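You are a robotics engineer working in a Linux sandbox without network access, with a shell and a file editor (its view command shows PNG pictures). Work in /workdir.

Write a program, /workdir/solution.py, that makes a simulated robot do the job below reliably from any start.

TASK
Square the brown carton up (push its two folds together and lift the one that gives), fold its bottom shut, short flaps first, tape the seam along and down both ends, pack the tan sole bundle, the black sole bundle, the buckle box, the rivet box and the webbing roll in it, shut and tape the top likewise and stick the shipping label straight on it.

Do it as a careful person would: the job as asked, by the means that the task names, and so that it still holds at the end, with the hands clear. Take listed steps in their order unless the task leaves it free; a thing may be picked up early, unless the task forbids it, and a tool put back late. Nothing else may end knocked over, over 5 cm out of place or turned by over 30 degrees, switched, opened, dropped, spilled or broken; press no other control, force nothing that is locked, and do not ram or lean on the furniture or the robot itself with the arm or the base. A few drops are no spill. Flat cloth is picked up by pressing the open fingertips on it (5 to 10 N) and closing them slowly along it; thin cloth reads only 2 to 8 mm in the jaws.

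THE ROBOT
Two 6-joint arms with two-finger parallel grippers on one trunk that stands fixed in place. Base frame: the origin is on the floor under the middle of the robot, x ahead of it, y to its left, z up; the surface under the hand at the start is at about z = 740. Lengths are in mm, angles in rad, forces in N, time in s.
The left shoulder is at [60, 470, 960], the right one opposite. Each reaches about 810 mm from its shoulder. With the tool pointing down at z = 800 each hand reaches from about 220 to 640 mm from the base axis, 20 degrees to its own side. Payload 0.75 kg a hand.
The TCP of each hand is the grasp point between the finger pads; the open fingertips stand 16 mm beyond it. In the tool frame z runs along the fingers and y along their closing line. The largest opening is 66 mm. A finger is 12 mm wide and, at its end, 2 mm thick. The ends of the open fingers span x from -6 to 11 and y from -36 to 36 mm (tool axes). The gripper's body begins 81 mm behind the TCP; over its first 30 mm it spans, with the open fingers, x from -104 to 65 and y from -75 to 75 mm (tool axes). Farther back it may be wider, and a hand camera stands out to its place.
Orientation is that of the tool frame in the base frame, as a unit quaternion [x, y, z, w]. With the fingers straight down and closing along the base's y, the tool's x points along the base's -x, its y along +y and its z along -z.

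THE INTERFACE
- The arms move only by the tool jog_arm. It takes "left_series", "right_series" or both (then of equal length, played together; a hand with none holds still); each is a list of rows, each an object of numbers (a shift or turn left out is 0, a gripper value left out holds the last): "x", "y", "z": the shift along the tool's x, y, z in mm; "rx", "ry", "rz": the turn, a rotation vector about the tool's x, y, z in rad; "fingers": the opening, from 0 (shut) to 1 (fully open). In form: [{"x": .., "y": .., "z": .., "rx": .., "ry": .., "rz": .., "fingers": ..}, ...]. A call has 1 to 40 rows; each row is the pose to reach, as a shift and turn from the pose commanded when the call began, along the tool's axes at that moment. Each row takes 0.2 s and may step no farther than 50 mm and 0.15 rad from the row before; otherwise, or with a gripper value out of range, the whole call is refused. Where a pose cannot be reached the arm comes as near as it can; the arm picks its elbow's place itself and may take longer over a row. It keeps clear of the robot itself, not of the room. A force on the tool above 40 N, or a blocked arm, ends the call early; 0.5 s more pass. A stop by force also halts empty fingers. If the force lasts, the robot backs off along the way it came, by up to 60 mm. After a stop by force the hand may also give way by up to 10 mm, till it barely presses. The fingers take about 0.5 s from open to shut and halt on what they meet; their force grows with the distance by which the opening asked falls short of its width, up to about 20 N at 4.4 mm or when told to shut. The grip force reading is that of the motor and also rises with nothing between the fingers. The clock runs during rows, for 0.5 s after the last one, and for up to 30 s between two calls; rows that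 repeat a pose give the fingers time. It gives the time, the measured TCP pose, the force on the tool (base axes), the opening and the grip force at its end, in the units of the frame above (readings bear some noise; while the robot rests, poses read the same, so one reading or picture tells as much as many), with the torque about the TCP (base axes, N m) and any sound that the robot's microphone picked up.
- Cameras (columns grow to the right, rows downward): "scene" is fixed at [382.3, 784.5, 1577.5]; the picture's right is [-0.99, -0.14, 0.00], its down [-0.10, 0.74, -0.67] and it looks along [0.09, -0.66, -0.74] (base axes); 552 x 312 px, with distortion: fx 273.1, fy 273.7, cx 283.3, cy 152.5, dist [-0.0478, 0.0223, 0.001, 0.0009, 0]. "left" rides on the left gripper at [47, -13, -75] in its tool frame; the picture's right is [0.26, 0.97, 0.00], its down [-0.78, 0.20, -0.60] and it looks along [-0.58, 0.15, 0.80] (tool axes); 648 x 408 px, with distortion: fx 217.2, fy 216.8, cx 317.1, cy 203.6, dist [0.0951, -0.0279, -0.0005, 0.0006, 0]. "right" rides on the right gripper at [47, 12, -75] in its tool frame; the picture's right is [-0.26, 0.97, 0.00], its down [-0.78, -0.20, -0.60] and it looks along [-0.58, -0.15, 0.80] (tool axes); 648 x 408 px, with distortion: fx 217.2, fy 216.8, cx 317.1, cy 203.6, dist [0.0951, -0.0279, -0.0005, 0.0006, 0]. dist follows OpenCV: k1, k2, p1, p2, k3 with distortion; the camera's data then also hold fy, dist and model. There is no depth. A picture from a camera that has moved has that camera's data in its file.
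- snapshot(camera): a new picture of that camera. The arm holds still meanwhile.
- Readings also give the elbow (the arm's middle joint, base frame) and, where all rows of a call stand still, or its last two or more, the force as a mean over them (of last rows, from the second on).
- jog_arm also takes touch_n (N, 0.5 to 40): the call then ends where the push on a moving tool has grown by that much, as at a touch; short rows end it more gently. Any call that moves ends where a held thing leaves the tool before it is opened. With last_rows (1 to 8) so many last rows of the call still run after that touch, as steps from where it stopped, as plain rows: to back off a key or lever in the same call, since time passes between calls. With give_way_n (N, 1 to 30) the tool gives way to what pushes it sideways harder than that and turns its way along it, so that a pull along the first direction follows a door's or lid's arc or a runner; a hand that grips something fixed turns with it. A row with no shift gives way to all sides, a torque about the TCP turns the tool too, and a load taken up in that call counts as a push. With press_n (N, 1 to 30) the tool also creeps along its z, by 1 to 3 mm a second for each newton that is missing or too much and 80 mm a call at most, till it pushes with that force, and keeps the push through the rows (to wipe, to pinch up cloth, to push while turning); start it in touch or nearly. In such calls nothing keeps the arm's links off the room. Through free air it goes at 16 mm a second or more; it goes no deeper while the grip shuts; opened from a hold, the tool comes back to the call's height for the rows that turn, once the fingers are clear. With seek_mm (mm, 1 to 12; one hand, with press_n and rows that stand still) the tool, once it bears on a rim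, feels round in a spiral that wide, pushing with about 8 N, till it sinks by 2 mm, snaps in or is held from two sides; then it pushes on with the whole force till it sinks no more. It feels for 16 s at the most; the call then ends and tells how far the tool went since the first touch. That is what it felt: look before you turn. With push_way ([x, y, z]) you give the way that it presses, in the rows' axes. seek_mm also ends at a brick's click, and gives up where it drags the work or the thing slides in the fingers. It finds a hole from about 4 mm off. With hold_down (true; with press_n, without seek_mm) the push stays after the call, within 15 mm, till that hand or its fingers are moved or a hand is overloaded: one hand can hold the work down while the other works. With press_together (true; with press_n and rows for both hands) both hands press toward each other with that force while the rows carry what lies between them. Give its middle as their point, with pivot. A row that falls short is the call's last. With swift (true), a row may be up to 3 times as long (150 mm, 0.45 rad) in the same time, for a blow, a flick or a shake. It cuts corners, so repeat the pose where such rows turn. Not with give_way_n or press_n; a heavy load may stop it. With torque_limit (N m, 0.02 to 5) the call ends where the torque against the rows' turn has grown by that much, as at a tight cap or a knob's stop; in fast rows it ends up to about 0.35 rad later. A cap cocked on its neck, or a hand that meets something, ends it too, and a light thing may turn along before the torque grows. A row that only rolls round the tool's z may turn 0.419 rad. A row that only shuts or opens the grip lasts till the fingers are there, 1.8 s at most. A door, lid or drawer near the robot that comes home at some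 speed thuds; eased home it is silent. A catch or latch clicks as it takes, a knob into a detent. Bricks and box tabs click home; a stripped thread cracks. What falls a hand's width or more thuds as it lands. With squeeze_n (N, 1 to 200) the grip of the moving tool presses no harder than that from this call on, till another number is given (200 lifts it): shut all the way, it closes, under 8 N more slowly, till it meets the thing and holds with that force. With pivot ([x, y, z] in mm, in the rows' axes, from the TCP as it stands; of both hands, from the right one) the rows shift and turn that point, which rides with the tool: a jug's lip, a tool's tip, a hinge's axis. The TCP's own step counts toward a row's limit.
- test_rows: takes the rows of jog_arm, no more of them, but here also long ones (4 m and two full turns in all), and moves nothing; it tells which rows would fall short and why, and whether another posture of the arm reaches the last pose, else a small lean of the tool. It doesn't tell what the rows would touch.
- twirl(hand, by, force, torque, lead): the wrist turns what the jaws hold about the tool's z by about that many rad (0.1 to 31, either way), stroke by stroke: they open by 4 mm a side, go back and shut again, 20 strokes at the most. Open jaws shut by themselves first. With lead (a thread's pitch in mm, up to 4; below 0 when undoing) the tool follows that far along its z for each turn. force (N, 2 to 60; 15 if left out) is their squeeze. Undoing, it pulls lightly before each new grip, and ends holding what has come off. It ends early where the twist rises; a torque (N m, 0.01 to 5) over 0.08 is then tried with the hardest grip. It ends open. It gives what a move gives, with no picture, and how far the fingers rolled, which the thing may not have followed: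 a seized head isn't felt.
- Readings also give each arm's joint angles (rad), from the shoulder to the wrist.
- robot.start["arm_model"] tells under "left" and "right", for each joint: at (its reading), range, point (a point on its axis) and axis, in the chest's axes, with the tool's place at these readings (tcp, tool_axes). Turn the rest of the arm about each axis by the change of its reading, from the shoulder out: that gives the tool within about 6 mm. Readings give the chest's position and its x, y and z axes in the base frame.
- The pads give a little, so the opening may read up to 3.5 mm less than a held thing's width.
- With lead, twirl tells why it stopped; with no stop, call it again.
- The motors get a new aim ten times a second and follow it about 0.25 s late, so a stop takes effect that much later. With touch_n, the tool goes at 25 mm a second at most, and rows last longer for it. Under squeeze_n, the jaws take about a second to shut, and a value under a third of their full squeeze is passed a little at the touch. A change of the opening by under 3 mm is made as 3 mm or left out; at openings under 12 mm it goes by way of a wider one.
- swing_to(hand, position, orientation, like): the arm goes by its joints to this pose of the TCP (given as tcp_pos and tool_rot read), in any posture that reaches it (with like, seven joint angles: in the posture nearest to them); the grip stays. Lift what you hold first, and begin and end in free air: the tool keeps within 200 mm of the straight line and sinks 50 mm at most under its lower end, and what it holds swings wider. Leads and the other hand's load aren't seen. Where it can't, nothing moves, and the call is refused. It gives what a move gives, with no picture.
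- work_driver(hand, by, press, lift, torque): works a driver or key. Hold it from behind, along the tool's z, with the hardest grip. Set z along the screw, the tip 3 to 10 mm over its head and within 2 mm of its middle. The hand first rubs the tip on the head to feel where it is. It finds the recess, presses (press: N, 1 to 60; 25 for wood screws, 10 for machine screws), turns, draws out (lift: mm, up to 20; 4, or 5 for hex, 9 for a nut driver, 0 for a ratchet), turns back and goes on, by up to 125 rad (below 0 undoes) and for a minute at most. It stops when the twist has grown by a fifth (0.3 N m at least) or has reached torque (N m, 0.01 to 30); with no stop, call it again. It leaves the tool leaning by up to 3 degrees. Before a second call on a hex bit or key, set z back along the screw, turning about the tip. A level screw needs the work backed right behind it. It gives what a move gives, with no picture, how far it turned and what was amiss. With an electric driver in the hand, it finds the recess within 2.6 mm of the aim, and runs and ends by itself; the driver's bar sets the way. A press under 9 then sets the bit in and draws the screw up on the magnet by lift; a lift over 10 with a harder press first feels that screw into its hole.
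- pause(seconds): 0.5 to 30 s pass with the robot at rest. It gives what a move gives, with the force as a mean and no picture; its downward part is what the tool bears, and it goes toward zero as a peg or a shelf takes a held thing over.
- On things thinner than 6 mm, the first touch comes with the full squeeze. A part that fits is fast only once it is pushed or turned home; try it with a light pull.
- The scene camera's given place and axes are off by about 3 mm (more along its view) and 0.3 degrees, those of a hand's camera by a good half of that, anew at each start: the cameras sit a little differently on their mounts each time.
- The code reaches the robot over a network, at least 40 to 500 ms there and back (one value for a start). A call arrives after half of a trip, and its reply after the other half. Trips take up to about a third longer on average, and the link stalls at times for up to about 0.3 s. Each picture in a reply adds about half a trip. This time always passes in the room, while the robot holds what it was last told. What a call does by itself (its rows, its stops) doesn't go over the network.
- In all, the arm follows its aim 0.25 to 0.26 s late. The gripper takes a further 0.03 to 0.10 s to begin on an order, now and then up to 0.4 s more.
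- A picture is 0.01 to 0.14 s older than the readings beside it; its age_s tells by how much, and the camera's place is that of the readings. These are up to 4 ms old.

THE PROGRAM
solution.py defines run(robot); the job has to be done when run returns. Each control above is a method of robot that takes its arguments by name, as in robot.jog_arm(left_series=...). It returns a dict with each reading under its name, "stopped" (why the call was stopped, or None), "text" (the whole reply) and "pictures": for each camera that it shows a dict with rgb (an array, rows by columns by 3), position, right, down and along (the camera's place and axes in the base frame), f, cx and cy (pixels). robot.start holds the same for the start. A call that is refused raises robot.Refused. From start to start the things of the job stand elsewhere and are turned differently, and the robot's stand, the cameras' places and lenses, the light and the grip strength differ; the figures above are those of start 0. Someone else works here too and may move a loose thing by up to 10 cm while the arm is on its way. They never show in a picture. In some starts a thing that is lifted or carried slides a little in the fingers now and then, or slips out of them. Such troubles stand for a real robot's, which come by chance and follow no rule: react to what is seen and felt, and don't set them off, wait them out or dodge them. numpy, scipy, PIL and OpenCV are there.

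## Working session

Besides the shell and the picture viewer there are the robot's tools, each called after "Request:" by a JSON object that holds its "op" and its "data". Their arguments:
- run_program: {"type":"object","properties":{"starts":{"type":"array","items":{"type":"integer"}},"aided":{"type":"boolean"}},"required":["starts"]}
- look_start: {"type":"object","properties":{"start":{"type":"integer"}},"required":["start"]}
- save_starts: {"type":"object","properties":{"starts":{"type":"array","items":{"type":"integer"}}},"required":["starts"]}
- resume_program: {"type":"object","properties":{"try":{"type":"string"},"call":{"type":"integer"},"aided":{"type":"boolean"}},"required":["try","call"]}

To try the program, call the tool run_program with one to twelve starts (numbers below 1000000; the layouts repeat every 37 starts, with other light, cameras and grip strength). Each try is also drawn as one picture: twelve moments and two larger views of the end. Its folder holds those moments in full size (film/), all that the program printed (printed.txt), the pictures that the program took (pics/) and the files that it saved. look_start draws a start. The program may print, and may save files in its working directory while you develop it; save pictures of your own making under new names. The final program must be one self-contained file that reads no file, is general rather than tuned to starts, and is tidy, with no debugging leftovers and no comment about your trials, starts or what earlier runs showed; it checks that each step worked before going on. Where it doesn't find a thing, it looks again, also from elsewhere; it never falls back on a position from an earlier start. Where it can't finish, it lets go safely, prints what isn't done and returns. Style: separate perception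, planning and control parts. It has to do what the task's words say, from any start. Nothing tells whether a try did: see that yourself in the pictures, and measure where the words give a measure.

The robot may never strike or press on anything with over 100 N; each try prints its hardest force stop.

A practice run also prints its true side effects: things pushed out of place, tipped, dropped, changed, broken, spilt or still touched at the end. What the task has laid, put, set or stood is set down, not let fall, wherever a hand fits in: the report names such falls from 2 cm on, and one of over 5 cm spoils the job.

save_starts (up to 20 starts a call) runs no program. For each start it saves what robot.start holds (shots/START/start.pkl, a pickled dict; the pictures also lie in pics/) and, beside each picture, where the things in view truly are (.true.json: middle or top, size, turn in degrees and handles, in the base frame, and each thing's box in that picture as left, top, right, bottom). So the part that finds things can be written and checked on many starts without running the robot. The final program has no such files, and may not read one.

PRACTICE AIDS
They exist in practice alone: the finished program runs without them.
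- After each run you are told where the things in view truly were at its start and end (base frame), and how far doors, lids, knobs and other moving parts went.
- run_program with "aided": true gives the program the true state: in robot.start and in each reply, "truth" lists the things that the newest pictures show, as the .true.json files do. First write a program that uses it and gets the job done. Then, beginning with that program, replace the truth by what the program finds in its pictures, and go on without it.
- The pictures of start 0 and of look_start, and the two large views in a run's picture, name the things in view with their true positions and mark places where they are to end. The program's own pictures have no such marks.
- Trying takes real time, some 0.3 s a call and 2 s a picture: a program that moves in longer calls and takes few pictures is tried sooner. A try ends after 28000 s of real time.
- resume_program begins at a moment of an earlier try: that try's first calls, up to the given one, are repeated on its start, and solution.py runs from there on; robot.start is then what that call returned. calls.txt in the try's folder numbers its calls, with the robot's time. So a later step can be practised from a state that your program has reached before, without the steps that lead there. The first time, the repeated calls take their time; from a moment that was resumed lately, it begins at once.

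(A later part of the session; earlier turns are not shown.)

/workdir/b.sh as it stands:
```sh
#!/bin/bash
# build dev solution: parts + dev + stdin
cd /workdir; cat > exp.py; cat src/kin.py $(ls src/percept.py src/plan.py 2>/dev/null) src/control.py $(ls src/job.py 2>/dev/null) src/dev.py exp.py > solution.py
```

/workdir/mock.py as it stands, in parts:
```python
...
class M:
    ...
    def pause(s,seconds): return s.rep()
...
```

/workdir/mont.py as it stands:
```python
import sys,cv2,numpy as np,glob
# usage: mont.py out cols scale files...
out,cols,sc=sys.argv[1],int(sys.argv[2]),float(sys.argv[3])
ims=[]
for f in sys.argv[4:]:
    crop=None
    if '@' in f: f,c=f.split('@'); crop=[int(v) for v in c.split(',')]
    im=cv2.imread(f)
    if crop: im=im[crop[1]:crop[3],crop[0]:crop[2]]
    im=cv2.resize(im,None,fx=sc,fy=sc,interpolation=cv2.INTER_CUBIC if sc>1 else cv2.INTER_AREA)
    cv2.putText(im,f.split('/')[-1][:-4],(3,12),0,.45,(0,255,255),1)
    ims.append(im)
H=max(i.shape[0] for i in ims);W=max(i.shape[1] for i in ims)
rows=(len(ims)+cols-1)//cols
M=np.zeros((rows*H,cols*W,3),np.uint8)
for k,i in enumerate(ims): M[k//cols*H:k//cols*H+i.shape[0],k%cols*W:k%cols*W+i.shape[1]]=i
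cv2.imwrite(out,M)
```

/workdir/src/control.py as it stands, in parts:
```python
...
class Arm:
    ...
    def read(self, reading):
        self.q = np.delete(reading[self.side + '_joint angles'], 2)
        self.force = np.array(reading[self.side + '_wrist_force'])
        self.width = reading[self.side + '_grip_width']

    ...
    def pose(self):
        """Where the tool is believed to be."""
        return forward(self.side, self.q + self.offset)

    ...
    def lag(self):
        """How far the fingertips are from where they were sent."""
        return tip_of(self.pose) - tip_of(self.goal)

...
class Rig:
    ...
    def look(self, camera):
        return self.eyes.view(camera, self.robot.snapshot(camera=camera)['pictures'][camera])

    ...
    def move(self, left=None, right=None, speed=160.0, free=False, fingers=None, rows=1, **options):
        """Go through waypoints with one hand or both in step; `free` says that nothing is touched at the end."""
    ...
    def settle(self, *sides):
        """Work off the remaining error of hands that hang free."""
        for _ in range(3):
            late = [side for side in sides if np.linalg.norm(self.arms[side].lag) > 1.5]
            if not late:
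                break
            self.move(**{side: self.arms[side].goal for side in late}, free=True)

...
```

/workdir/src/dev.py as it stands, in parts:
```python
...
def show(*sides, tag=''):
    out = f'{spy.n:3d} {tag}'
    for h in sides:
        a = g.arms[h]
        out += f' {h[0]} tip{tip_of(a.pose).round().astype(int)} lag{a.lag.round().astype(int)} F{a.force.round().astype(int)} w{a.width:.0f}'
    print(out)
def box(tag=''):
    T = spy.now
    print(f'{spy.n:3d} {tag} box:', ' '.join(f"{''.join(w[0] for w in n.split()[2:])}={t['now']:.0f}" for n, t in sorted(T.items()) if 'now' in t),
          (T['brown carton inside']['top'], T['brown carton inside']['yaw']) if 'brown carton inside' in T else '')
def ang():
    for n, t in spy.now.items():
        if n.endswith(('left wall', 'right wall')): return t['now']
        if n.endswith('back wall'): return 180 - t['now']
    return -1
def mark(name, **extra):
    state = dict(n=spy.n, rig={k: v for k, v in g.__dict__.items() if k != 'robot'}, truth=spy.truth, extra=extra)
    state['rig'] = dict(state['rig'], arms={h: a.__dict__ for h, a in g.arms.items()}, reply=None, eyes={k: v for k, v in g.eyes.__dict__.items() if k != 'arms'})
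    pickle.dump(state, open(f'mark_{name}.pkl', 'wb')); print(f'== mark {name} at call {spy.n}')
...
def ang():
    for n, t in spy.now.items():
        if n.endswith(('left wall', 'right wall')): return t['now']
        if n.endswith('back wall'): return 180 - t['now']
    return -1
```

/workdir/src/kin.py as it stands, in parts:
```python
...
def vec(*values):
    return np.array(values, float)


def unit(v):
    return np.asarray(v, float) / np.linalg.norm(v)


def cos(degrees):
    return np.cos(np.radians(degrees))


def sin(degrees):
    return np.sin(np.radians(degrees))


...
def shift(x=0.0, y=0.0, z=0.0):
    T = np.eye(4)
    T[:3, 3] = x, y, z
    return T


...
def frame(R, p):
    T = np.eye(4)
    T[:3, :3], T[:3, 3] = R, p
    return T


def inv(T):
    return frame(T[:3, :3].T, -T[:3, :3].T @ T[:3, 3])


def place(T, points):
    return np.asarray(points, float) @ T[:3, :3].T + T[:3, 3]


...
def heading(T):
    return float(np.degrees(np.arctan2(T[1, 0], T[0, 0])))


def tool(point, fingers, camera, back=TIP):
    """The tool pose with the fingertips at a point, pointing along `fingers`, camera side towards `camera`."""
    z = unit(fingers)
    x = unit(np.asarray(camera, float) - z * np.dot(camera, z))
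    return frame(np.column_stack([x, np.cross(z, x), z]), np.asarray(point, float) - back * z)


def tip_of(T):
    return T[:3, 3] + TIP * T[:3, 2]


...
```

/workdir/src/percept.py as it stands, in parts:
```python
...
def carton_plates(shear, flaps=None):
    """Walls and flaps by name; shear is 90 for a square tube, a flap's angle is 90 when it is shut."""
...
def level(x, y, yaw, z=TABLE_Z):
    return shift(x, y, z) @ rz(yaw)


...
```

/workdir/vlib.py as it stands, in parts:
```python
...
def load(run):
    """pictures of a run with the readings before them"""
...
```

```bash
cd /workdir; cat exp.py; cat runs/022_start1/printed.txt; cat mock.py; ls runs runs/022_start1
```

```text
RESUME=('018_start1','cal')
def main():
    C=level(*S['flat'])@shift(y=80)
    def P(s,y,z,t=15,w=66,x=-20):
        T=tool((x,y,z),(0,-s*sin(t),-cos(t)),(-1,0,0)); return C@T@shift(y=np.sign(T[2,1])*w/2)
    hl,hr=3,8.5
    g.move(P(1,125,100),P(-1,-283,100),fingers=66,free=True)
    g.move(P(1,125,20),P(-1,-283,22),free=True); g.settle('left','right')
    g.move(P(1,118,hl),P(-1,-278,hr),speed=20,free=True); g.settle('left','right'); show('left','right')
    g.move(P(1,110,hl),P(-1,-270,hr),speed=10); show('left','right'); box(); g.look('right'); g.look('left')
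    def at(a,f,**k):
        y1=110-100*(1-cos(a)); y2=y1-220-160*cos(a)
        g.move(P(1,y1,hl,np.interp(a,(50,80),(15,42))),P(-1,y2,hr+160*(sin(a)-sin(2))),speed=20,push={'left':(0,-f,0),'right':(0,f,0)},**k)
        show('left','right',tag=f'{a} {f} ang {ang()}')
    at(2,6,rows=3); at(2,12,rows=3); g.look('right'); at(3,12,rows=3); at(5,12,rows=3); g.look('right')
    for f in (14,16,18,20,23,26):
        at(5,f,rows=3)
        if ang()>3 or abs(R.lag[1])>10: break
    g.look('right'); g.look('left')
    if ang()<3: return
    at(10,15); at(15,12); at(22,10); at(30,8); at(40,8); box(); mark('a40',C=C)
    g.move(right=shift(y=-25)@R.goal,speed=20,push={'left':(0,0,0),'right':(0,0,0)}); box()
    g.move(right=shift(y=-40,z=10)@R.goal,speed=20); box()
    spy.pause(seconds=5); box(); g.look('scene')
 34  l tip[421 186 752] lag[ 0 -1  0] F[1 1 1] w66 r tip[ 421 -144  756] lag[ 0  1 -1] F[3 0 0] w66
 35  l tip[416 184 748] lag[-5  5 -4] F[-4  3  1] w66 r tip[ 417 -141  757] lag[-4 -4  0] F[-3 -3  1] w66
 35  box: bbf=0 bw=178 fbf=0 lbf=0 ltf=0 lw=2 rbf=-0 rw=2 ([395.0, 100.0, 823.0], -90.0)
 38 2 6 ang 2.0 l tip[415 178 749] lag[-5 -1 -3] F[0 6 4] w66 r tip[ 413 -137  756] lag[-8  0 -1] F[-3 -8  2] w66
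 39 2 12 ang 2.0 l tip[415 179 749] lag[-6 -1 -3] F[ 0 10  3] w66 r tip[ 414 -136  757] lag[-6  1  0] F[ -1 -12   1] w66
 41 3 12 ang 2.0 l tip[415 179 749] lag[-5  0 -3] F[-2 10  4] w66 r tip[ 413 -136  757] lag[-7  1 -3] F[ 1 -9 -3] w66
 42 5 12 ang 2.1 l tip[415 179 749] lag[-5  0 -3] F[ 0 10  4] w66 r tip[ 414 -137  761] lag[-6  0 -4] F[  1 -10  -3] w66
 44 5 14 ang 2.3 l tip[415 179 749] lag[-5  0 -2] F[-2 13  3] w66 r tip[ 414 -137  762] lag[-7  0 -4] F[  1 -11  -3] w66
 45 5 16 ang 4.0 l tip[415 178 749] lag[-5 -1 -2] F[-2 15  3] w66 r tip[ 414 -137  762] lag[-7  0 -4] F[  2 -12  -3] w66
 48 10 15 ang 8.4 l tip[415 178 749] lag[-5  0 -2] F[-1 13  2] w66 r tip[ 414 -136  775] lag[-7  1 -4] F[  0 -12  -2] w66
 49 15 12 ang 6.9 l tip[415 178 749] lag[-5  2 -2] F[-3 12  3] w66 r tip[ 414 -135  789] lag[-7  0 -4] F[  0 -11  -3] w66
 50 22 10 ang 2.0 l tip[416 177 749] lag[-5  5 -3] F[-5 11  3] w66 r tip[ 415 -135  806] lag[-6 -2 -5] F[ 0 -8 -3] w66
 51 30 8 ang 2.0 l tip[419 173 752] lag[-2  8  0] F[-6 14  8] w66 r tip[ 415 -135  823] lag[-5 -6 -8] F[  0 -10  -4] w66
 52 40 8 ang 2.0 l tip[425 169 756] lag[ 5 13  5] F[-7 18 14] w64 r tip[ 420 -135  846] lag[  0 -12  -8] F[  1 -12  -4] w66
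 52  box: bbf=0 btf=0 bw=178 fbf=0 ftf=0 lbf=0 ltf=0 lw=2 
== mark a40 at call 52
 53  box: bbf=0 btf=0 bw=178 fbf=0 ftf=-0 lbf=0 ltf=0 lw=2 ([396.0, 71.0, 824.0], -90.0)
 54  box: bbf=0 bw=178 fbf=0 ftf=0 lbf=0 ltf=0 lw=2 ([395.0, 69.0, 823.0], -90.0)
 55  box: bbf=0 bw=178 fbf=0 ftf=0 lbf=0 ltf=0 lw=2 ([395.0, 69.0, 823.0], -90.0)
import sys,pickle,os,numpy as np
sys.path.insert(0,'/workdir')
ns={}
exec(compile(open('/workdir/solution.py').read(),'/workdir/solution.py','exec'),ns); ns['MOCK']=True
from scipy.spatial.transform import Rotation
class M:
    class Refused(Exception): pass
    def __init__(s,start):
        s.start=pickle.load(open(f'/workdir/shots/{start}/start.pkl','rb'))
        import truthutil
        s.start['truth']=list(truthutil.things(start).values()); s.w={'left':66,'right':66}
    def adopt(s,g): s.start['truth']=list(ns['spy'].truth.values())
    def rep(s):
        r=dict(s.start); r['pictures']={}; r['text']='t:'
        for h,a in ns['g'].arms.items():
            r[h+'_joint angles']=list(np.insert(a.q_goal,2,0)); r[h+'_grip_width']=s.w[h]
        return r
    def jog_arm(s,**k):
        for h in s.w:
            prev=np.eye(4)
            for r in k.get(h+'_series',[]):
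                T=ns['nudge'](np.array([r[a] for a in ('x','y','z','rx','ry','rz')])); d=ns['as_six'](ns['inv'](prev)@T); prev=T
                if np.linalg.norm(d[:3])>50 or np.linalg.norm(d[3:])>.15: print('ROW TOO LONG',d)
                if 'fingers' in r: s.w[h]=r['fingers']*66
        return s.rep()
    def swing_to(s,hand,position,orientation,like=None):
        r=s.rep(); a=ns['g'].arms[hand]; q=np.delete(like,2); r[hand+'_joint angles']=list(np.insert(q+a.sag(q)-ns['FRICTION_BAND']*a.way,2,0)); return r
    def pause(s,seconds): return s.rep()
    def snapshot(s,camera): return dict(s.start,text='')
m=M(int(sys.argv[1]) if len(sys.argv)>1 else 0)
os.chdir('/tmp'); ns['run'](m)
runs:
002_start1
004_start0
005_start0
006_start0
007_start1
008_start1
008_start2
009_start1
010_start1
011_start1
012_start1
013_start1
014_start1
015_start1
016_start1
016_start2
016_start3
017_start1
018_start1
019_start1
020_start1
021_start1
022_start1

runs/022_start1:
calls.txt
film
film.png
log.pkl
mark_a40.pkl
p000_scene.png
p036_right.png
p037_left.png
p040_right.png
p043_right.png
p046_right.png
p047_left.png
p056_scene.png
pics
printed.txt
solution.py
```

View /workdir/start0/pics/000_scene.png

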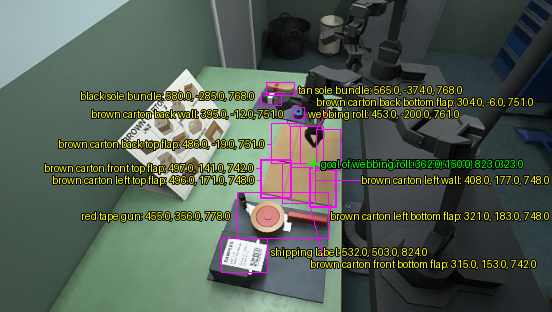

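```bash
cd /workdir; ./b.sh <<'E'
RESUME=('018_start1','cal')
def main():
    C=level(*S['flat'])@shift(y=80)
    def P(s,y,z,t=15,w=66,x=-10):
        T=tool((x,y,z),(0,-s*sin(t),-cos(t)),(-1,0,0)); return C@T@shift(y=np.sign(T[2,1])*w/2)
    hl,hr=1,7
    PL=lambda y,z,t=22: P(1,y,z,t,0)
    g.move(PL(125,100),P(-1,-283,100),fingers={'left':0,'right':66},free=True)
    g.move(PL(120,20),P(-1,-283,22),free=True); g.settle('left','right')
    g.move(PL(117,5),P(-1,-278,hr),speed=20,free=True); g.settle('left','right'); show('left','right')
    g.move(PL(116,0),P(-1,-270,hr),speed=10,push={'left':(0,0,-8)}); show('left','right'); box(); g.look('left')
    def at(a,f,**k):
        d=vec(0,220+160*cos(a),-160*sin(a)); d=C[:3,:3]@unit(d)*f
        g.move(PL(114,0,np.interp(a,(60,130),(22,50))),P(-1,-110-160*cos(a)+3,hr+160*(sin(a)-sin(2)),np.interp(a,(60,130),(15,15))),speed=30,push={'left':-d*(1,1,0)+(0,0,-8),'right':d},**k)
        show('left','right',tag=f'{a} {f} ang {ang()}')
    at(2,6,rows=3); at(2,12,rows=3); at(4,15,rows=3)
    for f in (18,20,23,26):
        at(6,f,rows=3)
        if ang()>4 or abs(R.lag[1])>10: break
    g.look('left')
    if ang()<3: return
    for a in (10,15,22,30,40,50,60,70,80,90): at(a,f)
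    box(); mark('a90',C=C); g.look('scene')
    for f in (12,6,0): at(90,f,rows=3)
    g.move(right=shift(y=-30)@R.goal,speed=20,push={'left':(0,0,0),'right':(0,0,0)}); box()
    g.move(right=shift(y=-40,z=10)@R.goal,speed=20); box()
    g.move(right=shift(y=-40,z=10)@R.goal,speed=20); box()
    spy.pause(seconds=5); box(); g.look('scene')
E
python3 mock.py 1 | grep -i -E "trouble|row"
```

```text
(no output)
```

Request:
{"op": "resume_program", "data": {"try": "runs/018_start1", "call": 25, "aided": true}}

```text
start 1: the program ran to its end; ended at 62 s after 16 calls; force stops 0; side effects: tape gun is still touched; picture: runs/023_start1/film.png
truly, at the start (base frame, mm): tan sole bundle middle [405.0, -250.0, 768.0], turned -87.0 degrees; brown carton inside top [395.0, 100.0, 823.0], turned -90.0 degrees; black sole bundle middle [405.0, -340.0, 768.0], turned -87.0 degrees; buckle box middle [560.0, -242.0, 767.0], turned -94.0 degrees; rivet box middle [560.0, -320.0, 765.0], turned -94.0 degrees; webbing roll middle [545.0, -403.0, 761.0], turned -90.0 degrees; shipping label middle [525.0, 460.0, 824.0], turned -90.0 degrees; brown carton right bottom flap middle [353.0, -90.0, 745.0], turned to -0.0 degrees (shut 90.0, open 0.0); brown carton back bottom flap middle [349.0, -60.0, 751.0], turned to 0.0 degrees (shut 90.0, open 0.0); brown carton back wall middle [440.0, -60.0, 751.0], turned to 178.0 degrees (shut 90.0, open 0.0); sample board middle [470.0, -325.0, 744.0], turned -90.0 degrees; brown carton left bottom flap middle [353.0, 130.0, 748.0], turned to 0.0 degrees (shut 90.0, open 0.0); brown carton front bottom flap middle [349.0, 100.0, 742.0], turned to 0.0 degrees (shut 90.0, open 0.0); brown carton back top flap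 middle [531.0, -60.0, 751.0], turned to 0.0 degrees (shut 90.0, open 0.0); brown carton left wall middle [440.0, 130.0, 748.0], turned to 2.0 degrees (shut 90.0, open 0.0); brown carton left top flap middle [527.0, 130.0, 748.0], turned to 0.0 degrees (shut 90.0, open 0.0)
truly, at the end (base frame, mm): brown carton middle [442.0, 126.0, 742.0], turned -93.0 degrees; tan sole bundle middle [405.0, -250.0, 768.0], turned -87.0 degrees; black sole bundle middle [405.0, -340.0, 768.0], turned -87.0 degrees; buckle box middle [560.0, -242.0, 767.0], turned -94.0 degrees; rivet box middle [560.0, -320.0, 765.0], turned -94.0 degrees; webbing roll middle [545.0, -403.0, 761.0], turned -90.0 degrees; shipping label middle [525.0, 460.0, 824.0], turned -90.0 degrees; brown carton left wall middle [444.0, 156.0, 748.0], turned to 2.0 degrees (shut 90.0, open 0.0); brown carton back wall middle [434.0, -34.0, 751.0], turned to 178.0 degrees (shut 90.0, open 0.0); brown carton left bottom flap middle [356.0, 160.0, 748.0], turned to 0.0 degrees (shut 90.0, open 0.0); red tape gun middle [454.0, 310.0, 778.0], turned 0.0 degrees; brown carton back bottom flap middle [343.0, -29.0, 751.0], turned to 0.0 degrees (shut 90.0, open 0.0); brown carton left top flap middle [531.0, 151.0, 748.0], turned to 0.0 degrees (shut 90.0, open 0.0); brown carton front bottom flap middle [351.0, 130.0, 742.0], turned to 0.0 degrees (shut 90.0, open 0.0); brown carton front top flap middle [533.0, 121.0, 742.0], turned to 0.0 degrees (shut 90.0, open 0.0); brown carton back top flap middle [525.0, -39.0, 751.0], turned to 0.0 degrees (shut 90.0, open 0.0)
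truly, parts that move: brown carton right bottom flap turns from 90 (shut) to 0 (open) degrees: -0 at the start, -0 to -0 on the way, -0 at the end; brown carton back bottom flap turns from 90 (shut) to 0 (open) degrees: 0 at the start, 0 to 0 on the way, 0 at the end; brown carton back wall turns from 90 (shut) to 0 (open) degrees: 178 at the start, 178 to 178 on the way, 178 at the end; brown carton left bottom flap turns from 90 (shut) to 0 (open) degrees: 0 at the start, 0 to 0 on the way, 0 at the end; brown carton front bottom flap turns from 90 (shut) to 0 (open) degrees: 0 at the start, 0 to 0 on the way, 0 at the end; brown carton back top flap turns from 90 (shut) to 0 (open) degrees: 0 at the start, 0 to 0 on the way, 0 at the end; brown carton left wall turns from 90 (shut) to 0 (open) degrees: 2 at the start, 2 to 2 on the way, 2 at the end; brown carton left top flap turns from 90 (shut) to 0 (open) degrees: 0 at the start, 0 to 0 on the way, 0 at the end
 34  l tip[434 218 747] lag[ 3 -1  2] F[-3  2 14] w0 r tip[ 433 -143  756] lag[3 2 1] F[1 0 0] w66
 35  l tip[435 218 747] lag[4 1 7] F[-8  6 30] w0 r tip[ 426 -141  754] lag[-4 -4 -1] F[-3 -3  1] w66
 35  box: bbf=0 bw=178 lbf=0 ltf=0 lw=2 rbf=-0 rw=2 ([395.0, 100.0, 823.0], -90.0)
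 37 2 6 ang 2.0 l tip[435 217 747] lag[4 2 7] F[-6 10 27] w0 r tip[ 422 -128  757] lag[-9  6  1] F[-4 -5  3] w66
 38 2 12 ang 2.0 l tip[436 216 748] lag[5 1 8] F[-6 16 32] w0 r tip[ 414 -114  759] lag[-16  20   3] F[-1 -3  1] w66
 39 4 15 ang 2.0 l tip[437 216 748] lag[6 1 8] F[-6 16 28] w0 r tip[ 413 -113  762] lag[-17  21   0] F[ 0 -2 -3] w66
 40 6 18 ang 2.0 l tip[437 215 748] lag[6 0 8] F[-5 19 29] w0 r tip[ 405 -100  770] lag[-25  33   4] F[ 0  0 -2] w66
```

```bash
cd /workdir; ./b.sh <<'E'
RESUME=('018_start1','cal')
def main():
    C=level(*S['flat'])@shift(y=80)
    def P(s,y,z,t=15,w=66,x=-30):
        T=tool((x,y,z),(0,-s*sin(t),-cos(t)),(-1,0,0)); return C@T@shift(y=np.sign(T[2,1])*w/2)
    hl,hr=2,7
    PL=lambda y,z,t=5: P(1,y,z,t,0)
    g.move(PL(122,100),P(-1,-283,100),fingers={'left':0,'right':66},free=True)
    g.move(PL(120,20),P(-1,-283,22),free=True); g.settle('left','right')
    g.move(PL(118,5),P(-1,-278,hr),speed=20,free=True); g.settle('left','right'); show('left','right')
    g.move(PL(114,hl),P(-1,-270,hr),speed=10,push={'left':(0,0,-3)}); show('left','right'); box(); g.look('left')
    def at(a,f,**k):
        d=vec(0,220+160*cos(a),-160*sin(a)); d=C[:3,:3]@unit(d)*f
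        dy=-min(150,160*(1-cos(a)))
        g.move(PL(113+dy,np.interp(a,(40,90),(hl,25)),np.interp(a,(30,90),(5,46))),P(-1,dy-110-160*cos(a),hr+160*(sin(a)-sin(2))-np.interp(a,(20,70),(0,22)),np.interp(a,(20,70),(15,30))),speed=30,push={'left':-d*(1,1,0)+(0,0,-3),'right':d},**k)
        show('left','right',tag=f'{a} {f} ang {ang()}')
    at(2,6,rows=3); at(2,12,rows=3); at(4,15,rows=3)
    for f in (18,20,23,26):
        at(6,f,rows=3)
        if ang()>4 or abs(R.lag[1])>10: break
    g.look('left')
    if ang()<3: return
    for a in (10,15,22,30,40,50,60,70,80,90):
        at(a,f)
        if ang()<a/2: return
    box(); mark('a90',C=C); g.look('scene')
    for f in (12,6,0): at(90,f,rows=3)
    g.move(right=shift(y=-30)@R.goal,speed=20,push={'left':(0,0,0),'right':(0,0,0)}); box()
    g.move(right=shift(y=-40,z=10)@R.goal,speed=20); box()
    g.move(right=shift(y=-40,z=10)@R.goal,speed=20); box()
    spy.pause(seconds=5); box(); g.look('scene')
E
python3 mock.py 1 | grep -i -E "trouble|row"
```

```text
(no output)
```

Request:
{"op": "resume_program", "data": {"try": "runs/018_start1", "call": 25, "aided": true}}

```text
start 1: the program ran to its end; ended at 66 s after 19 calls; force stops 0; side effects: carton right is still touched; carton left is still touched; picture: runs/024_start1/film.png
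truly, at the start (base frame, mm): tan sole bundle middle [405.0, -250.0, 768.0], turned -87.0 degrees; brown carton inside top [395.0, 100.0, 823.0], turned -90.0 degrees; black sole bundle middle [405.0, -340.0, 768.0], turned -87.0 degrees; buckle box middle [560.0, -242.0, 767.0], turned -94.0 degrees; rivet box middle [560.0, -320.0, 765.0], turned -94.0 degrees; webbing roll middle [545.0, -403.0, 761.0], turned -90.0 degrees; shipping label middle [525.0, 460.0, 824.0], turned -90.0 degrees; brown carton right bottom flap middle [353.0, -90.0, 745.0], turned to -0.0 degrees (shut 90.0, open 0.0); brown carton back bottom flap middle [349.0, -60.0, 751.0], turned to 0.0 degrees (shut 90.0, open 0.0); brown carton back wall middle [440.0, -60.0, 751.0], turned to 178.0 degrees (shut 90.0, open 0.0); sample board middle [470.0, -325.0, 744.0], turned -90.0 degrees; brown carton left bottom flap middle [353.0, 130.0, 748.0], turned to 0.0 degrees (shut 90.0, open 0.0); brown carton front bottom flap middle [349.0, 100.0, 742.0], turned to 0.0 degrees (shut 90.0, open 0.0); brown carton back top flap middle [531.0, -60.0, 751.0], turned to 0.0 degrees (shut 90.0, open 0.0); brown carton left wall middle [440.0, 130.0, 748.0], turned to 2.0 degrees (shut 90.0, open 0.0); brown carton left top flap middle [527.0, 130.0, 748.0], turned to 0.0 degrees (shut 90.0, open 0.0)
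truly, at the end (base frame, mm): brown carton middle [441.0, 99.0, 744.0], turned -90.0 degrees; tan sole bundle middle [405.0, -250.0, 768.0], turned -87.0 degrees; black sole bundle middle [405.0, -340.0, 768.0], turned -87.0 degrees; buckle box middle [560.0, -242.0, 767.0], turned -94.0 degrees; rivet box middle [560.0, -320.0, 765.0], turned -94.0 degrees; webbing roll middle [545.0, -403.0, 761.0], turned -90.0 degrees; shipping label middle [525.0, 460.0, 824.0], turned -90.0 degrees; brown carton left wall middle [441.0, 129.0, 750.0], turned to 2.0 degrees (shut 90.0, open 0.0); brown carton back wall middle [441.0, -61.0, 757.0], turned to 178.0 degrees (shut 90.0, open 0.0); brown carton left bottom flap middle [354.0, 129.0, 750.0], turned to 0.0 degrees (shut 90.0, open 0.0); brown carton back bottom flap middle [349.0, -61.0, 757.0], turned to 0.0 degrees (shut 90.0, open 0.0); red tape gun middle [453.0, 311.0, 778.0], turned 0.0 degrees; brown carton front bottom flap middle [350.0, 99.0, 744.0], turned to 0.0 degrees (shut 90.0, open 0.0); brown carton left top flap middle [528.0, 129.0, 750.0], turned to 0.0 degrees (shut 90.0, open 0.0); brown carton back top flap middle [532.0, -61.0, 757.0], turned to 0.0 degrees (shut 90.0, open 0.0); brown carton front top flap middle [532.0, 98.0, 744.0], turned to 0.0 degrees (shut 90.0, open 0.0)
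truly, parts that move: brown carton right bottom flap turns from 90 (shut) to 0 (open) degrees: -0 at the start, -0 to -0 on the way, -0 at the end; brown carton back bottom flap turns from 90 (shut) to 0 (open) degrees: 0 at the start, 0 to 0 on the way, 0 at the end; brown carton back wall turns from 90 (shut) to 0 (open) degrees: 178 at the start, 178 to 178 on the way, 178 at the end; brown carton left bottom flap turns from 90 (shut) to 0 (open) degrees: 0 at the start, 0 to 0 on the way, 0 at the end; brown carton front bottom flap turns from 90 (shut) to 0 (open) degrees: 0 at the start, 0 to 0 on the way, 0 at the end; brown carton back top flap turns from 90 (shut) to 0 (open) degrees: 0 at the start, 0 to 0 on the way, 0 at the end; brown carton left wall turns from 90 (shut) to 0 (open) degrees: 2 at the start, 2 to 2 on the way, 2 at the end; brown carton left top flap turns from 90 (shut) to 0 (open) degrees: 0 at the start, 0 to 0 on the way, 0 at the end
 34  l tip[412 218 745] lag[ 2 -1  0] F[-3  2  2] w0 r tip[ 410 -145  754] lag[-1  0 -1] F[0 0 0] w66
 35  l tip[408 217 739] lag[-3  2 -3] F[-3  3  3] w0 r tip[ 406 -142  753] lag[-5 -5 -3] F[-4 -2  1] w66
 35  box: bbf=0 bw=178 fbf=0 lbf=0 lw=2 rbf=-0 rw=2 ([395.0, 100.0, 823.0], -90.0)
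 37 2 6 ang 2.0 l tip[406 213 740] lag[-5 -1 -2] F[-2  7  2] w0 r tip[ 404 -138  754] lag[-6 -1 -2] F[-1 -6  3] w66
 38 2 12 ang 2.0 l tip[406 213 739] lag[-5 -1 -3] F[-2 13  4] w0 r tip[ 406 -138  754] lag[-4 -1 -2] F[  1 -11   2] w66
 39 4 15 ang 2.0 l tip[406 212 740] lag[-4 -2 -2] F[-3 16  3] w0 r tip[ 405 -138  757] lag[-5 -1 -5] F[  2 -10  -4] w66
 40 6 18 ang 2.0 l tip[406 212 740] lag[-4 -2 -2] F[-3 18  3] w0 r tip[ 405 -138  761] lag[-6 -1 -6] F[  2 -14  -4] w66
 41 6 20 ang 2.0 l tip[407 211 740] lag[-4 -2 -2] F[-1 19  4] w0 r tip[ 404 -138  762] lag[-6 -1 -5] F[  1 -18  -3] w66
 42 6 23 ang 2.0 l tip[407 211 740] lag[-4 -2 -2] F[-3 23  4] w0 r tip[ 405 -139  762] lag[-6 -2 -5] F[  1 -20  -3] w66
 43 6 26 ang 2.0 l tip[408 211 740] lag[-3 -2 -2] F[-1 24  5] w0 r tip[ 405 -139  762] lag[-6 -2 -5] F[ -1 -24  -3] w66
```

```bash
cd /workdir; ls runs/024_start1 runs/024_start1/film; python3 mont.py v/a.png 2 2 runs/024_start1/p036_left.png@170,120,500,340 runs/024_start1/p044_left.png@170,120,500,340 runs/022_start1/p037_left.png@170,120,500,340 runs/022_start1/p047_left.png@170,120,500,340 runs/022_start1/p036_right.png@150,120,480,340 runs/022_start1/p046_right.png@150,120,480,340
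```

```text
runs/024_start1:
calls.txt
film
film.png
log.pkl
p000_scene.png
p036_left.png
p044_left.png
pics
printed.txt
solution.py

runs/024_start1/film:
00_44s.png
01_44s.png
02_44s.png
03_50s.png
04_50s.png
05_55s.png
06_55s.png
07_61s.png
08_61s.png
09_66s.png
10_66s.png
11_66s.png
```

View /workdir/v/a.png

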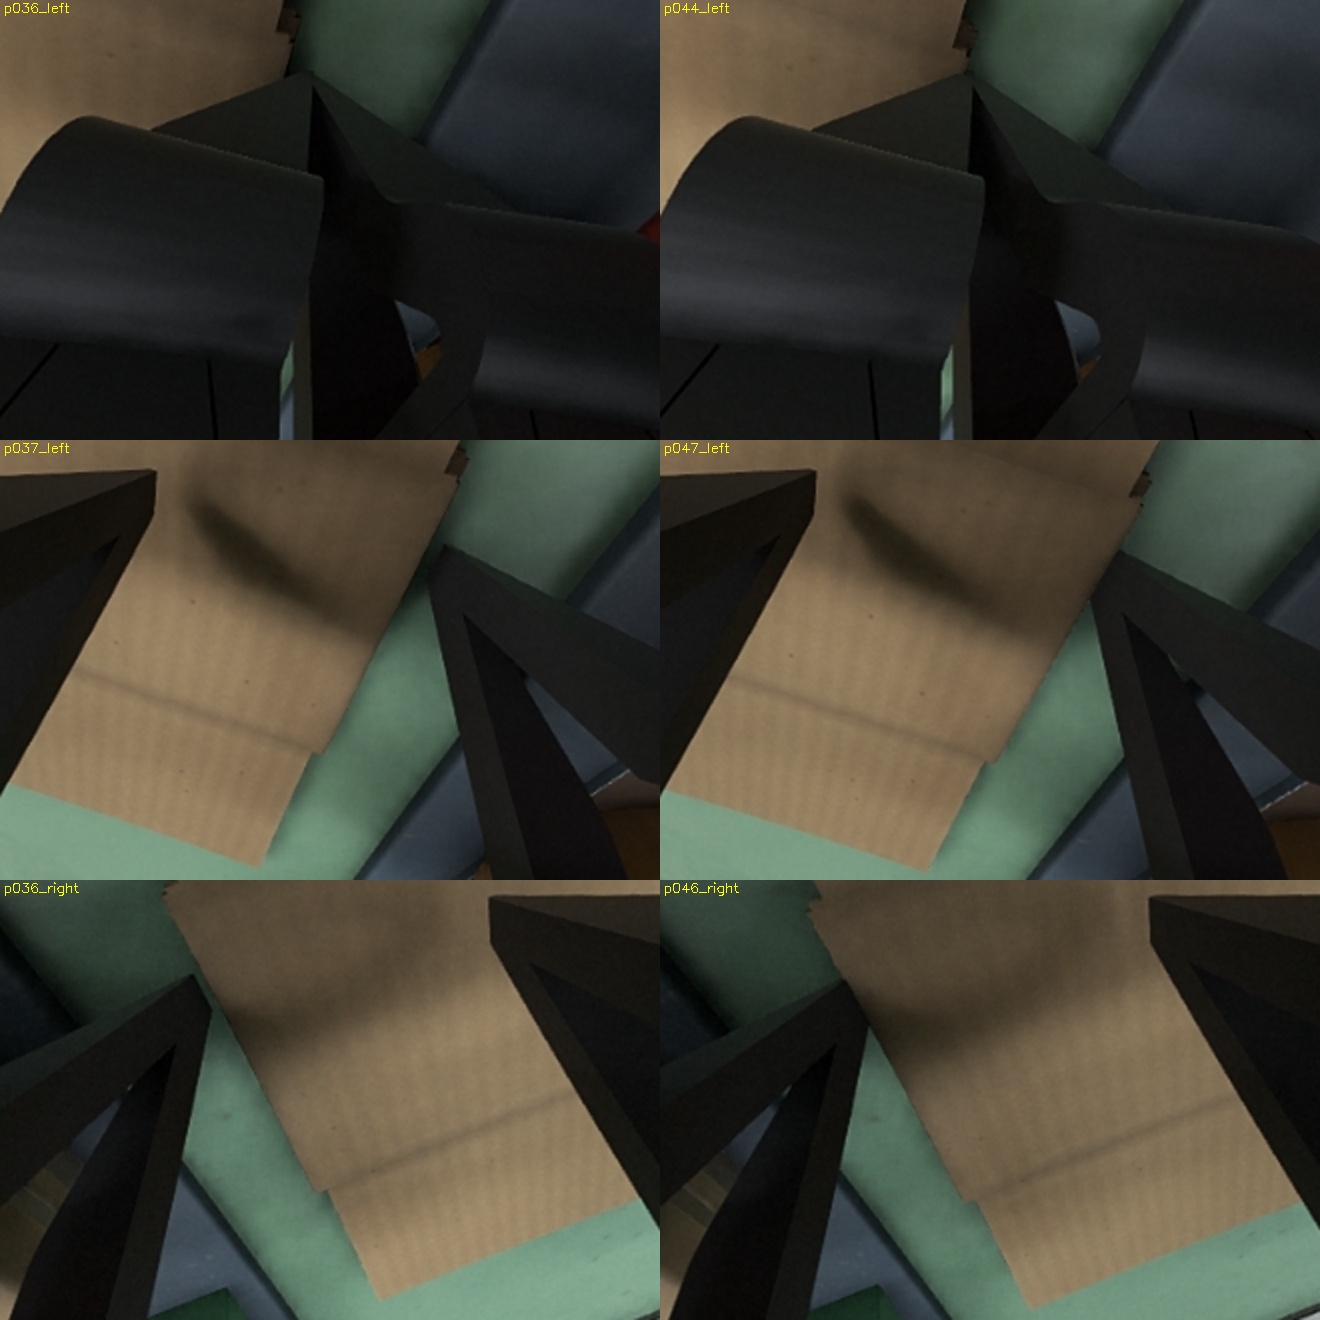

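```bash
cd /workdir; python3 - <<'E'
import pickle
L=pickle.load(open('runs/024_start1/log.pkl','rb'))
for t in L[-1]['reply']['truth']: print({k:v for k,v in t.items() if k not in('box','boxes')})
print(L[-2]['reply'].keys())
print([t['name'] for t in L[-2]['reply']['truth']])
E
```

```text
{'name': 'brown carton', 'centre': [441.0, 99.0, 744.0], 'size': [220.0, 101.0, 4.0], 'yaw': -90.0, 'tilt': 1, 'foot_top_z': [740.0, 748.0]}
{'name': 'tan sole bundle', 'centre': [405.0, -250.0, 768.0], 'size': [54.0, 142.0, 38.0], 'yaw': -87.0, 'tilt': 0, 'foot_top_z': [749.0, 787.0]}
{'name': 'brown carton inside', 'top': [396.0, 100.0, 826.0], 'size': [208.0, 148.0], 'yaw': -90.0}
{'name': 'black sole bundle', 'centre': [405.0, -340.0, 768.0], 'size': [49.0, 129.0, 38.0], 'yaw': -87.0, 'tilt': 0, 'foot_top_z': [749.0, 787.0]}
{'name': 'buckle box', 'centre': [560.0, -242.0, 767.0], 'size': [48.0, 75.0, 36.0], 'yaw': -94.0, 'tilt': 0, 'foot_top_z': [749.0, 785.0]}
{'name': 'rivet box', 'centre': [560.0, -320.0, 765.0], 'size': [42.0, 60.0, 32.0], 'yaw': -94.0, 'tilt': 0, 'foot_top_z': [749.0, 781.0]}
{'name': 'webbing roll', 'centre': [545.0, -403.0, 761.0], 'size': [54.0, 54.0, 25.0], 'yaw': -90.0, 'tilt': 0, 'foot_top_z': [749.0, 774.0]}
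{'name': 'shipping label', 'centre': [525.0, 460.0, 824.0], 'size': [76.0, 114.0, 0.0], 'yaw': -90.0, 'tilt': 0, 'foot_top_z': [823.0, 825.0]}
{'name': 'brown carton right wall', 'centre': [441.0, -92.0, 751.0], 'moves': 'turns', 'axis': [-1.0, 0.0, 0.0], 'pivot': [441.0, -11.0, 748.0], 'now': 2.0, 'shut_open': [90.0, 0.0]}
{'name': 'brown carton right bottom flap', 'centre': [353.0, -91.0, 751.0], 'handles': [[321.0, -66.0, 750.0]], 'moves': 'turns', 'axis': [0.0, 1.0, -0.06], 'pivot': [394.0, -91.0, 751.0], 'now': -0.0, 'shut_open': [90.0, 0.0]}
{'name': 'brown carton left wall', 'centre': [441.0, 129.0, 750.0], 'moves': 'turns', 'axis': [-1.0, 0.0, 0.0], 'pivot': [441.0, 49.0, 753.0], 'now': 2.0, 'shut_open': [90.0, 0.0]}
{'name': 'brown carton back wall', 'centre': [441.0, -61.0, 757.0], 'moves': 'turns', 'axis': [-1.0, 0.0, 0.0], 'pivot': [441.0, -171.0, 757.0], 'now': 178.0, 'shut_open': [90.0, 0.0]}
{'name': 'brown carton left bottom flap', 'centre': [354.0, 129.0, 750.0], 'handles': [[321.0, 103.0, 752.0]], 'moves': 'turns', 'axis': [0.0, -1.0, 0.06], 'pivot': [394.0, 129.0, 750.0], 'now': 0.0, 'shut_open': [90.0, 0.0]}
{'name': 'brown carton back bottom flap', 'centre': [349.0, -61.0, 757.0], 'handles': [[317.0, -97.0, 758.0]], 'moves': 'turns', 'axis': [0.0, -1.0, 0.02], 'pivot': [390.0, -61.0, 757.0], 'now': 0.0, 'shut_open': [90.0, 0.0]}
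{'name': 'red tape gun', 'centre': [453.0, 311.0, 778.0], 'size': [307.0, 125.0, 58.0], 'yaw': 0.0, 'tilt': 0, 'foot_top_z': [749.0, 807.0], 'handles': [[360.0, 293.0, 778.0]]}
{'name': 'brown carton front bottom flap', 'centre': [350.0, 99.0, 744.0], 'handles': [[317.0, 134.0, 743.0]], 'moves': 'turns', 'axis': [0.0, 1.0, -0.02], 'pivot': [390.0, 99.0, 744.0], 'now': 0.0, 'shut_open': [90.0, 0.0]}
dict_keys(['stopped', 'text', 't', 'left_tcp_pos', 'left_tool_rot', 'left_wrist_force', 'left_wrist_torque', 'left_grip_width', 'left_gripper_force', 'left_joint angles', 'left_elbow', 'right_tcp_pos', 'right_tool_rot', 'right_wrist_force', 'right_wrist_torque', 'right_grip_width', 'right_gripper_force', 'right_joint angles', 'right_elbow', "left joints allow a turn about the tool's z of", "right joints allow a turn about the tool's z of", 'chest position', 'chest axes', 'truth', 'cams'])
['brown carton', 'tan sole bundle', 'brown carton inside', 'black sole bundle', 'buckle box', 'rivet box', 'webbing roll', 'shipping label', 'brown carton right wall', 'brown carton right bottom flap', 'brown carton left wall', 'brown carton back wall', 'brown carton left bottom flap', 'brown carton back bottom flap', 'red tape gun', 'brown carton front bottom flap']
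```

```bash
cd /workdir; ./b.sh <<'E'
RESUME=('018_start1','cal')
def main():
    C0=level(*S['flat'])@shift(y=80); g.look('scene')
    def now():
        t=spy.now['brown carton back wall']; a=t['axis']
        return level(*t['centre'][:2],np.degrees(np.arctan2(-a[1],-a[0])))@shift(y=160)
    def P(s,y,z,t=15,w=66,x=-25):
        T=tool((x,y,z),(0,-s*sin(t),-cos(t)),(-1,0,0)); return C@T@shift(y=np.sign(T[2,1])*w/2)
    C=now(); print(C[:3,3],C0[:3,3])
    g.move(P(1,122,100),P(-1,-283,100),fingers=66,free=True)
    for hl,wl,tl,hr,wr,tr in [(1,66,15,3,66,15),(1,66,15,8,66,15),(1,66,15,3,0,15),(3,66,15,3,66,15),(3,66,15,9.5,66,15),(1,66,15,3,0,10)]:
        C=now()
        PL=lambda y,z:P(1,y,z,tl,wl); PR=lambda y,z:P(-1,y,z,tr,wr)
        g.move(PL(119,22),PR(-281,24),fingers={'left':wl,'right':wr},free=True,rows=3); g.settle('left','right')
        g.move(PL(117,hl+1),PR(-279,hr+1),speed=20,free=True); g.settle('left','right')
        e=2 if wr==0 else 0
        g.move(PL(110,hl+1),PR(-270-e,hr+1),speed=10,rows=4,push={'left':(0,-8,0),'right':(0,8,0)})
        h=[place(inv(C),tip_of(a.pose@shift(y=-np.sign(a.pose[2,1])*a.width/2)))[2] for a in (L,R)]
        out=[]
        for f in (10,12,14,16,19,23):
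            g.move(PL(110,hl+1),PR(-269-e,hr+1+(12 if f>10 else 6)),speed=10,rows=3,push={'left':(0,-f,0),'right':(0,f,0)})
            out.append(ang())
            if ang()>4: break
        print(hl,wl,tl,hr,wr,tr,'h',np.round(h,1),out,'backz',spy.now['brown carton back wall']['centre'][2],'F',L.force.round(),R.force.round())
        g.move(PL(110,hl+1),PR(-270-e,hr+1),speed=10,rows=4,push={'left':(0,-3,0),'right':(0,3,0)})
        g.move(PL(119,22),PR(-281,24),push={'left':(0,0,0),'right':(0,0,0)},rows=3)
    print(ang())
E
python3 mock.py 1 2>&1| grep -i -E "trouble|row"
```

```text
(no output)
```

Request:
{"op": "resume_program", "data": {"try": "runs/018_start1", "call": 25, "aided": true}}

```text
start 1: the program crashed; ended at 45 s after 1 calls; force stops 0; side effects: none; picture: runs/025_start1/film.png
truly, at the start (base frame, mm): tan sole bundle middle [405.0, -250.0, 768.0], turned -87.0 degrees; brown carton inside top [395.0, 100.0, 823.0], turned -90.0 degrees; black sole bundle middle [405.0, -340.0, 768.0], turned -87.0 degrees; buckle box middle [560.0, -242.0, 767.0], turned -94.0 degrees; rivet box middle [560.0, -320.0, 765.0], turned -94.0 degrees; webbing roll middle [545.0, -403.0, 761.0], turned -90.0 degrees; shipping label middle [525.0, 460.0, 824.0], turned -90.0 degrees; brown carton right bottom flap middle [353.0, -90.0, 745.0], turned to -0.0 degrees (shut 90.0, open 0.0); brown carton back bottom flap middle [349.0, -60.0, 751.0], turned to 0.0 degrees (shut 90.0, open 0.0); brown carton back wall middle [440.0, -60.0, 751.0], turned to 178.0 degrees (shut 90.0, open 0.0); sample board middle [470.0, -325.0, 744.0], turned -90.0 degrees; brown carton left bottom flap middle [353.0, 130.0, 748.0], turned to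 0.0 degrees (shut 90.0, open 0.0); brown carton front bottom flap middle [349.0, 100.0, 742.0], turned to 0.0 degrees (shut 90.0, open 0.0); brown carton back top flap middle [531.0, -60.0, 751.0], turned to 0.0 degrees (shut 90.0, open 0.0); brown carton left wall middle [440.0, 130.0, 748.0], turned to 2.0 degrees (shut 90.0, open 0.0); brown carton left top flap middle [527.0, 130.0, 748.0], turned to 0.0 degrees (shut 90.0, open 0.0)
truly, at the end (base frame, mm): brown carton middle [440.0, 100.0, 742.0], turned -90.0 degrees; tan sole bundle middle [405.0, -250.0, 768.0], turned -87.0 degrees; brown carton inside top [395.0, 100.0, 823.0], turned -90.0 degrees; black sole bundle middle [405.0, -340.0, 768.0], turned -87.0 degrees; buckle box middle [560.0, -242.0, 767.0], turned -94.0 degrees; rivet box middle [560.0, -320.0, 765.0], turned -94.0 degrees; webbing roll middle [545.0, -403.0, 761.0], turned -90.0 degrees; shipping label middle [525.0, 460.0, 824.0], turned -90.0 degrees; red tape gun middle [453.0, 311.0, 778.0], turned 0.0 degrees; sample board middle [470.0, -325.0, 744.0], turned -90.0 degrees; tape and label board middle [460.0, 385.0, 744.0], turned -90.0 degrees; brown carton left bottom flap middle [353.0, 130.0, 748.0], turned to 0.0 degrees (shut 90.0, open 0.0); brown carton left wall middle [440.0, 130.0, 748.0], turned to 2.0 degrees (shut 90.0, open 0.0); label feeder middle [551.0, 460.0, 786.0], turned -90.0 degrees; brown carton front bottom flap middle [349.0, 100.0, 742.0], turned to 0.0 degrees (shut 90.0, open 0.0); brown carton right bottom flap middle [353.0, -90.0, 745.0], turned to -0.0 degrees (shut 90.0, open 0.0)
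truly, parts that move: brown carton right bottom flap turns from 90 (shut) to 0 (open) degrees: -0 at the start, -0 to -0 on the way, -0 at the end; brown carton back bottom flap turns from 90 (shut) to 0 (open) degrees: 0 at the start, 0 to 0 on the way, 0 at the end; brown carton back wall turns from 90 (shut) to 0 (open) degrees: 178 at the start, 178 to 178 on the way, 178 at the end; brown carton left bottom flap turns from 90 (shut) to 0 (open) degrees: 0 at the start, 0 to 0 on the way, 0 at the end; brown carton front bottom flap turns from 90 (shut) to 0 (open) degrees: 0 at the start, 0 to 0 on the way, 0 at the end; brown carton back top flap turns from 90 (shut) to 0 (open) degrees: 0 at the start, 0 to 0 on the way, 0 at the end; brown carton left wall turns from 90 (shut) to 0 (open) degrees: 2 at the start, 2 to 2 on the way, 2 at the end; brown carton left top flap turns from 90 (shut) to 0 (open) degrees: 0 at the start, 0 to 0 on the way, 0 at the end
Traceback (most recent call last):
  File "solution.py", line 843, in run
    try: main()
         ~~~~^^
  File "solution.py", line 861, in main
    C=now(); print(C[:3,3],C0[:3,3])
  File "solution.py", line 857, in now
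    t=spy.now['brown carton back wall']; a=t['axis']
      ~~~~~~~^^^^^^^^^^^^^^^^^^^^^^^^^^
KeyError: 'brown carton back wall'
```

```bash
cd /workdir; python3 - <<'E'
s=open('src/dev.py').read()
i=s.rindex('\ndef ang():'); s=s[:i]+'''
def tcarton(T=None):
    """true carton frame from truth entries"""
    T = spy.now if T is None else T
    a = ang(T)
    if a < 0: a = spy.__dict__.get('shear', 2.0)
    spy.shear = a
    fl = {(n.split()[3], n.split()[2]): t['now'] for n, t in T.items() if n.endswith('flap')}
    pl = carton_plates(a, fl); A, B, U, V = [], [], [], []
    ys = dict(front=(0, 1, 0), left=(0, -cos(a), sin(a)), back=(0, -1, 0), right=(0, cos(a), -sin(a)))
    for n, t in T.items():
        w = n.split()
        if n == 'brown carton': A.append(pl['front'].mean(0)); B.append(t['centre'])
        elif n.endswith('wall') and w[0] == 'brown': A.append(pl[w[2]].mean(0)); B.append(t['centre']); U.append((-1, 0, 0)); V.append(t['axis'])
        elif n.endswith('flap'): A.append(pl[w[3], w[2]].mean(0)); B.append(t['centre']); U.append(vec(*ys[w[2]]) * (1 if w[3] == 'bottom' else -1)); V.append(t['axis'])
    if len(A) < 2: return None
    A, B = np.array(A), np.array(B, float)
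    M = (B - B.mean(0)).T @ (A - A.mean(0)) + 3000 * np.array(V).T @ np.array(U)
    u, _, vt = np.linalg.svd(M); Rm = u @ np.diag([1, 1, np.linalg.det(u @ vt)]) @ vt
    return frame(Rm, B.mean(0) - Rm @ A.mean(0))
'''
s=s.replace('''def ang():
    for n, t in spy.now.items():''','''def ang(T=None):
    for n, t in (spy.now if T is None else T).items():''')
open('src/dev.py','w').write(s)
e=open('exp.py').read()
a=e.index("    def now():"); b=e.index("    def P(")
e=e[:a]+"    def now():\n        T=tcarton(); return level(*T[:2,3],heading(T))\n"+e[b:]
e=e.replace("'backz',spy.now['brown carton back wall']['centre'][2],","'z',tcarton()[2,3].round(1),")
open('/tmp/e.py','w').write(e)
E
./b.sh </tmp/e.py; python3 mock.py 1 2>&1| grep -i -E -A3 "trouble|row|error"
```

```text
(no output)
```

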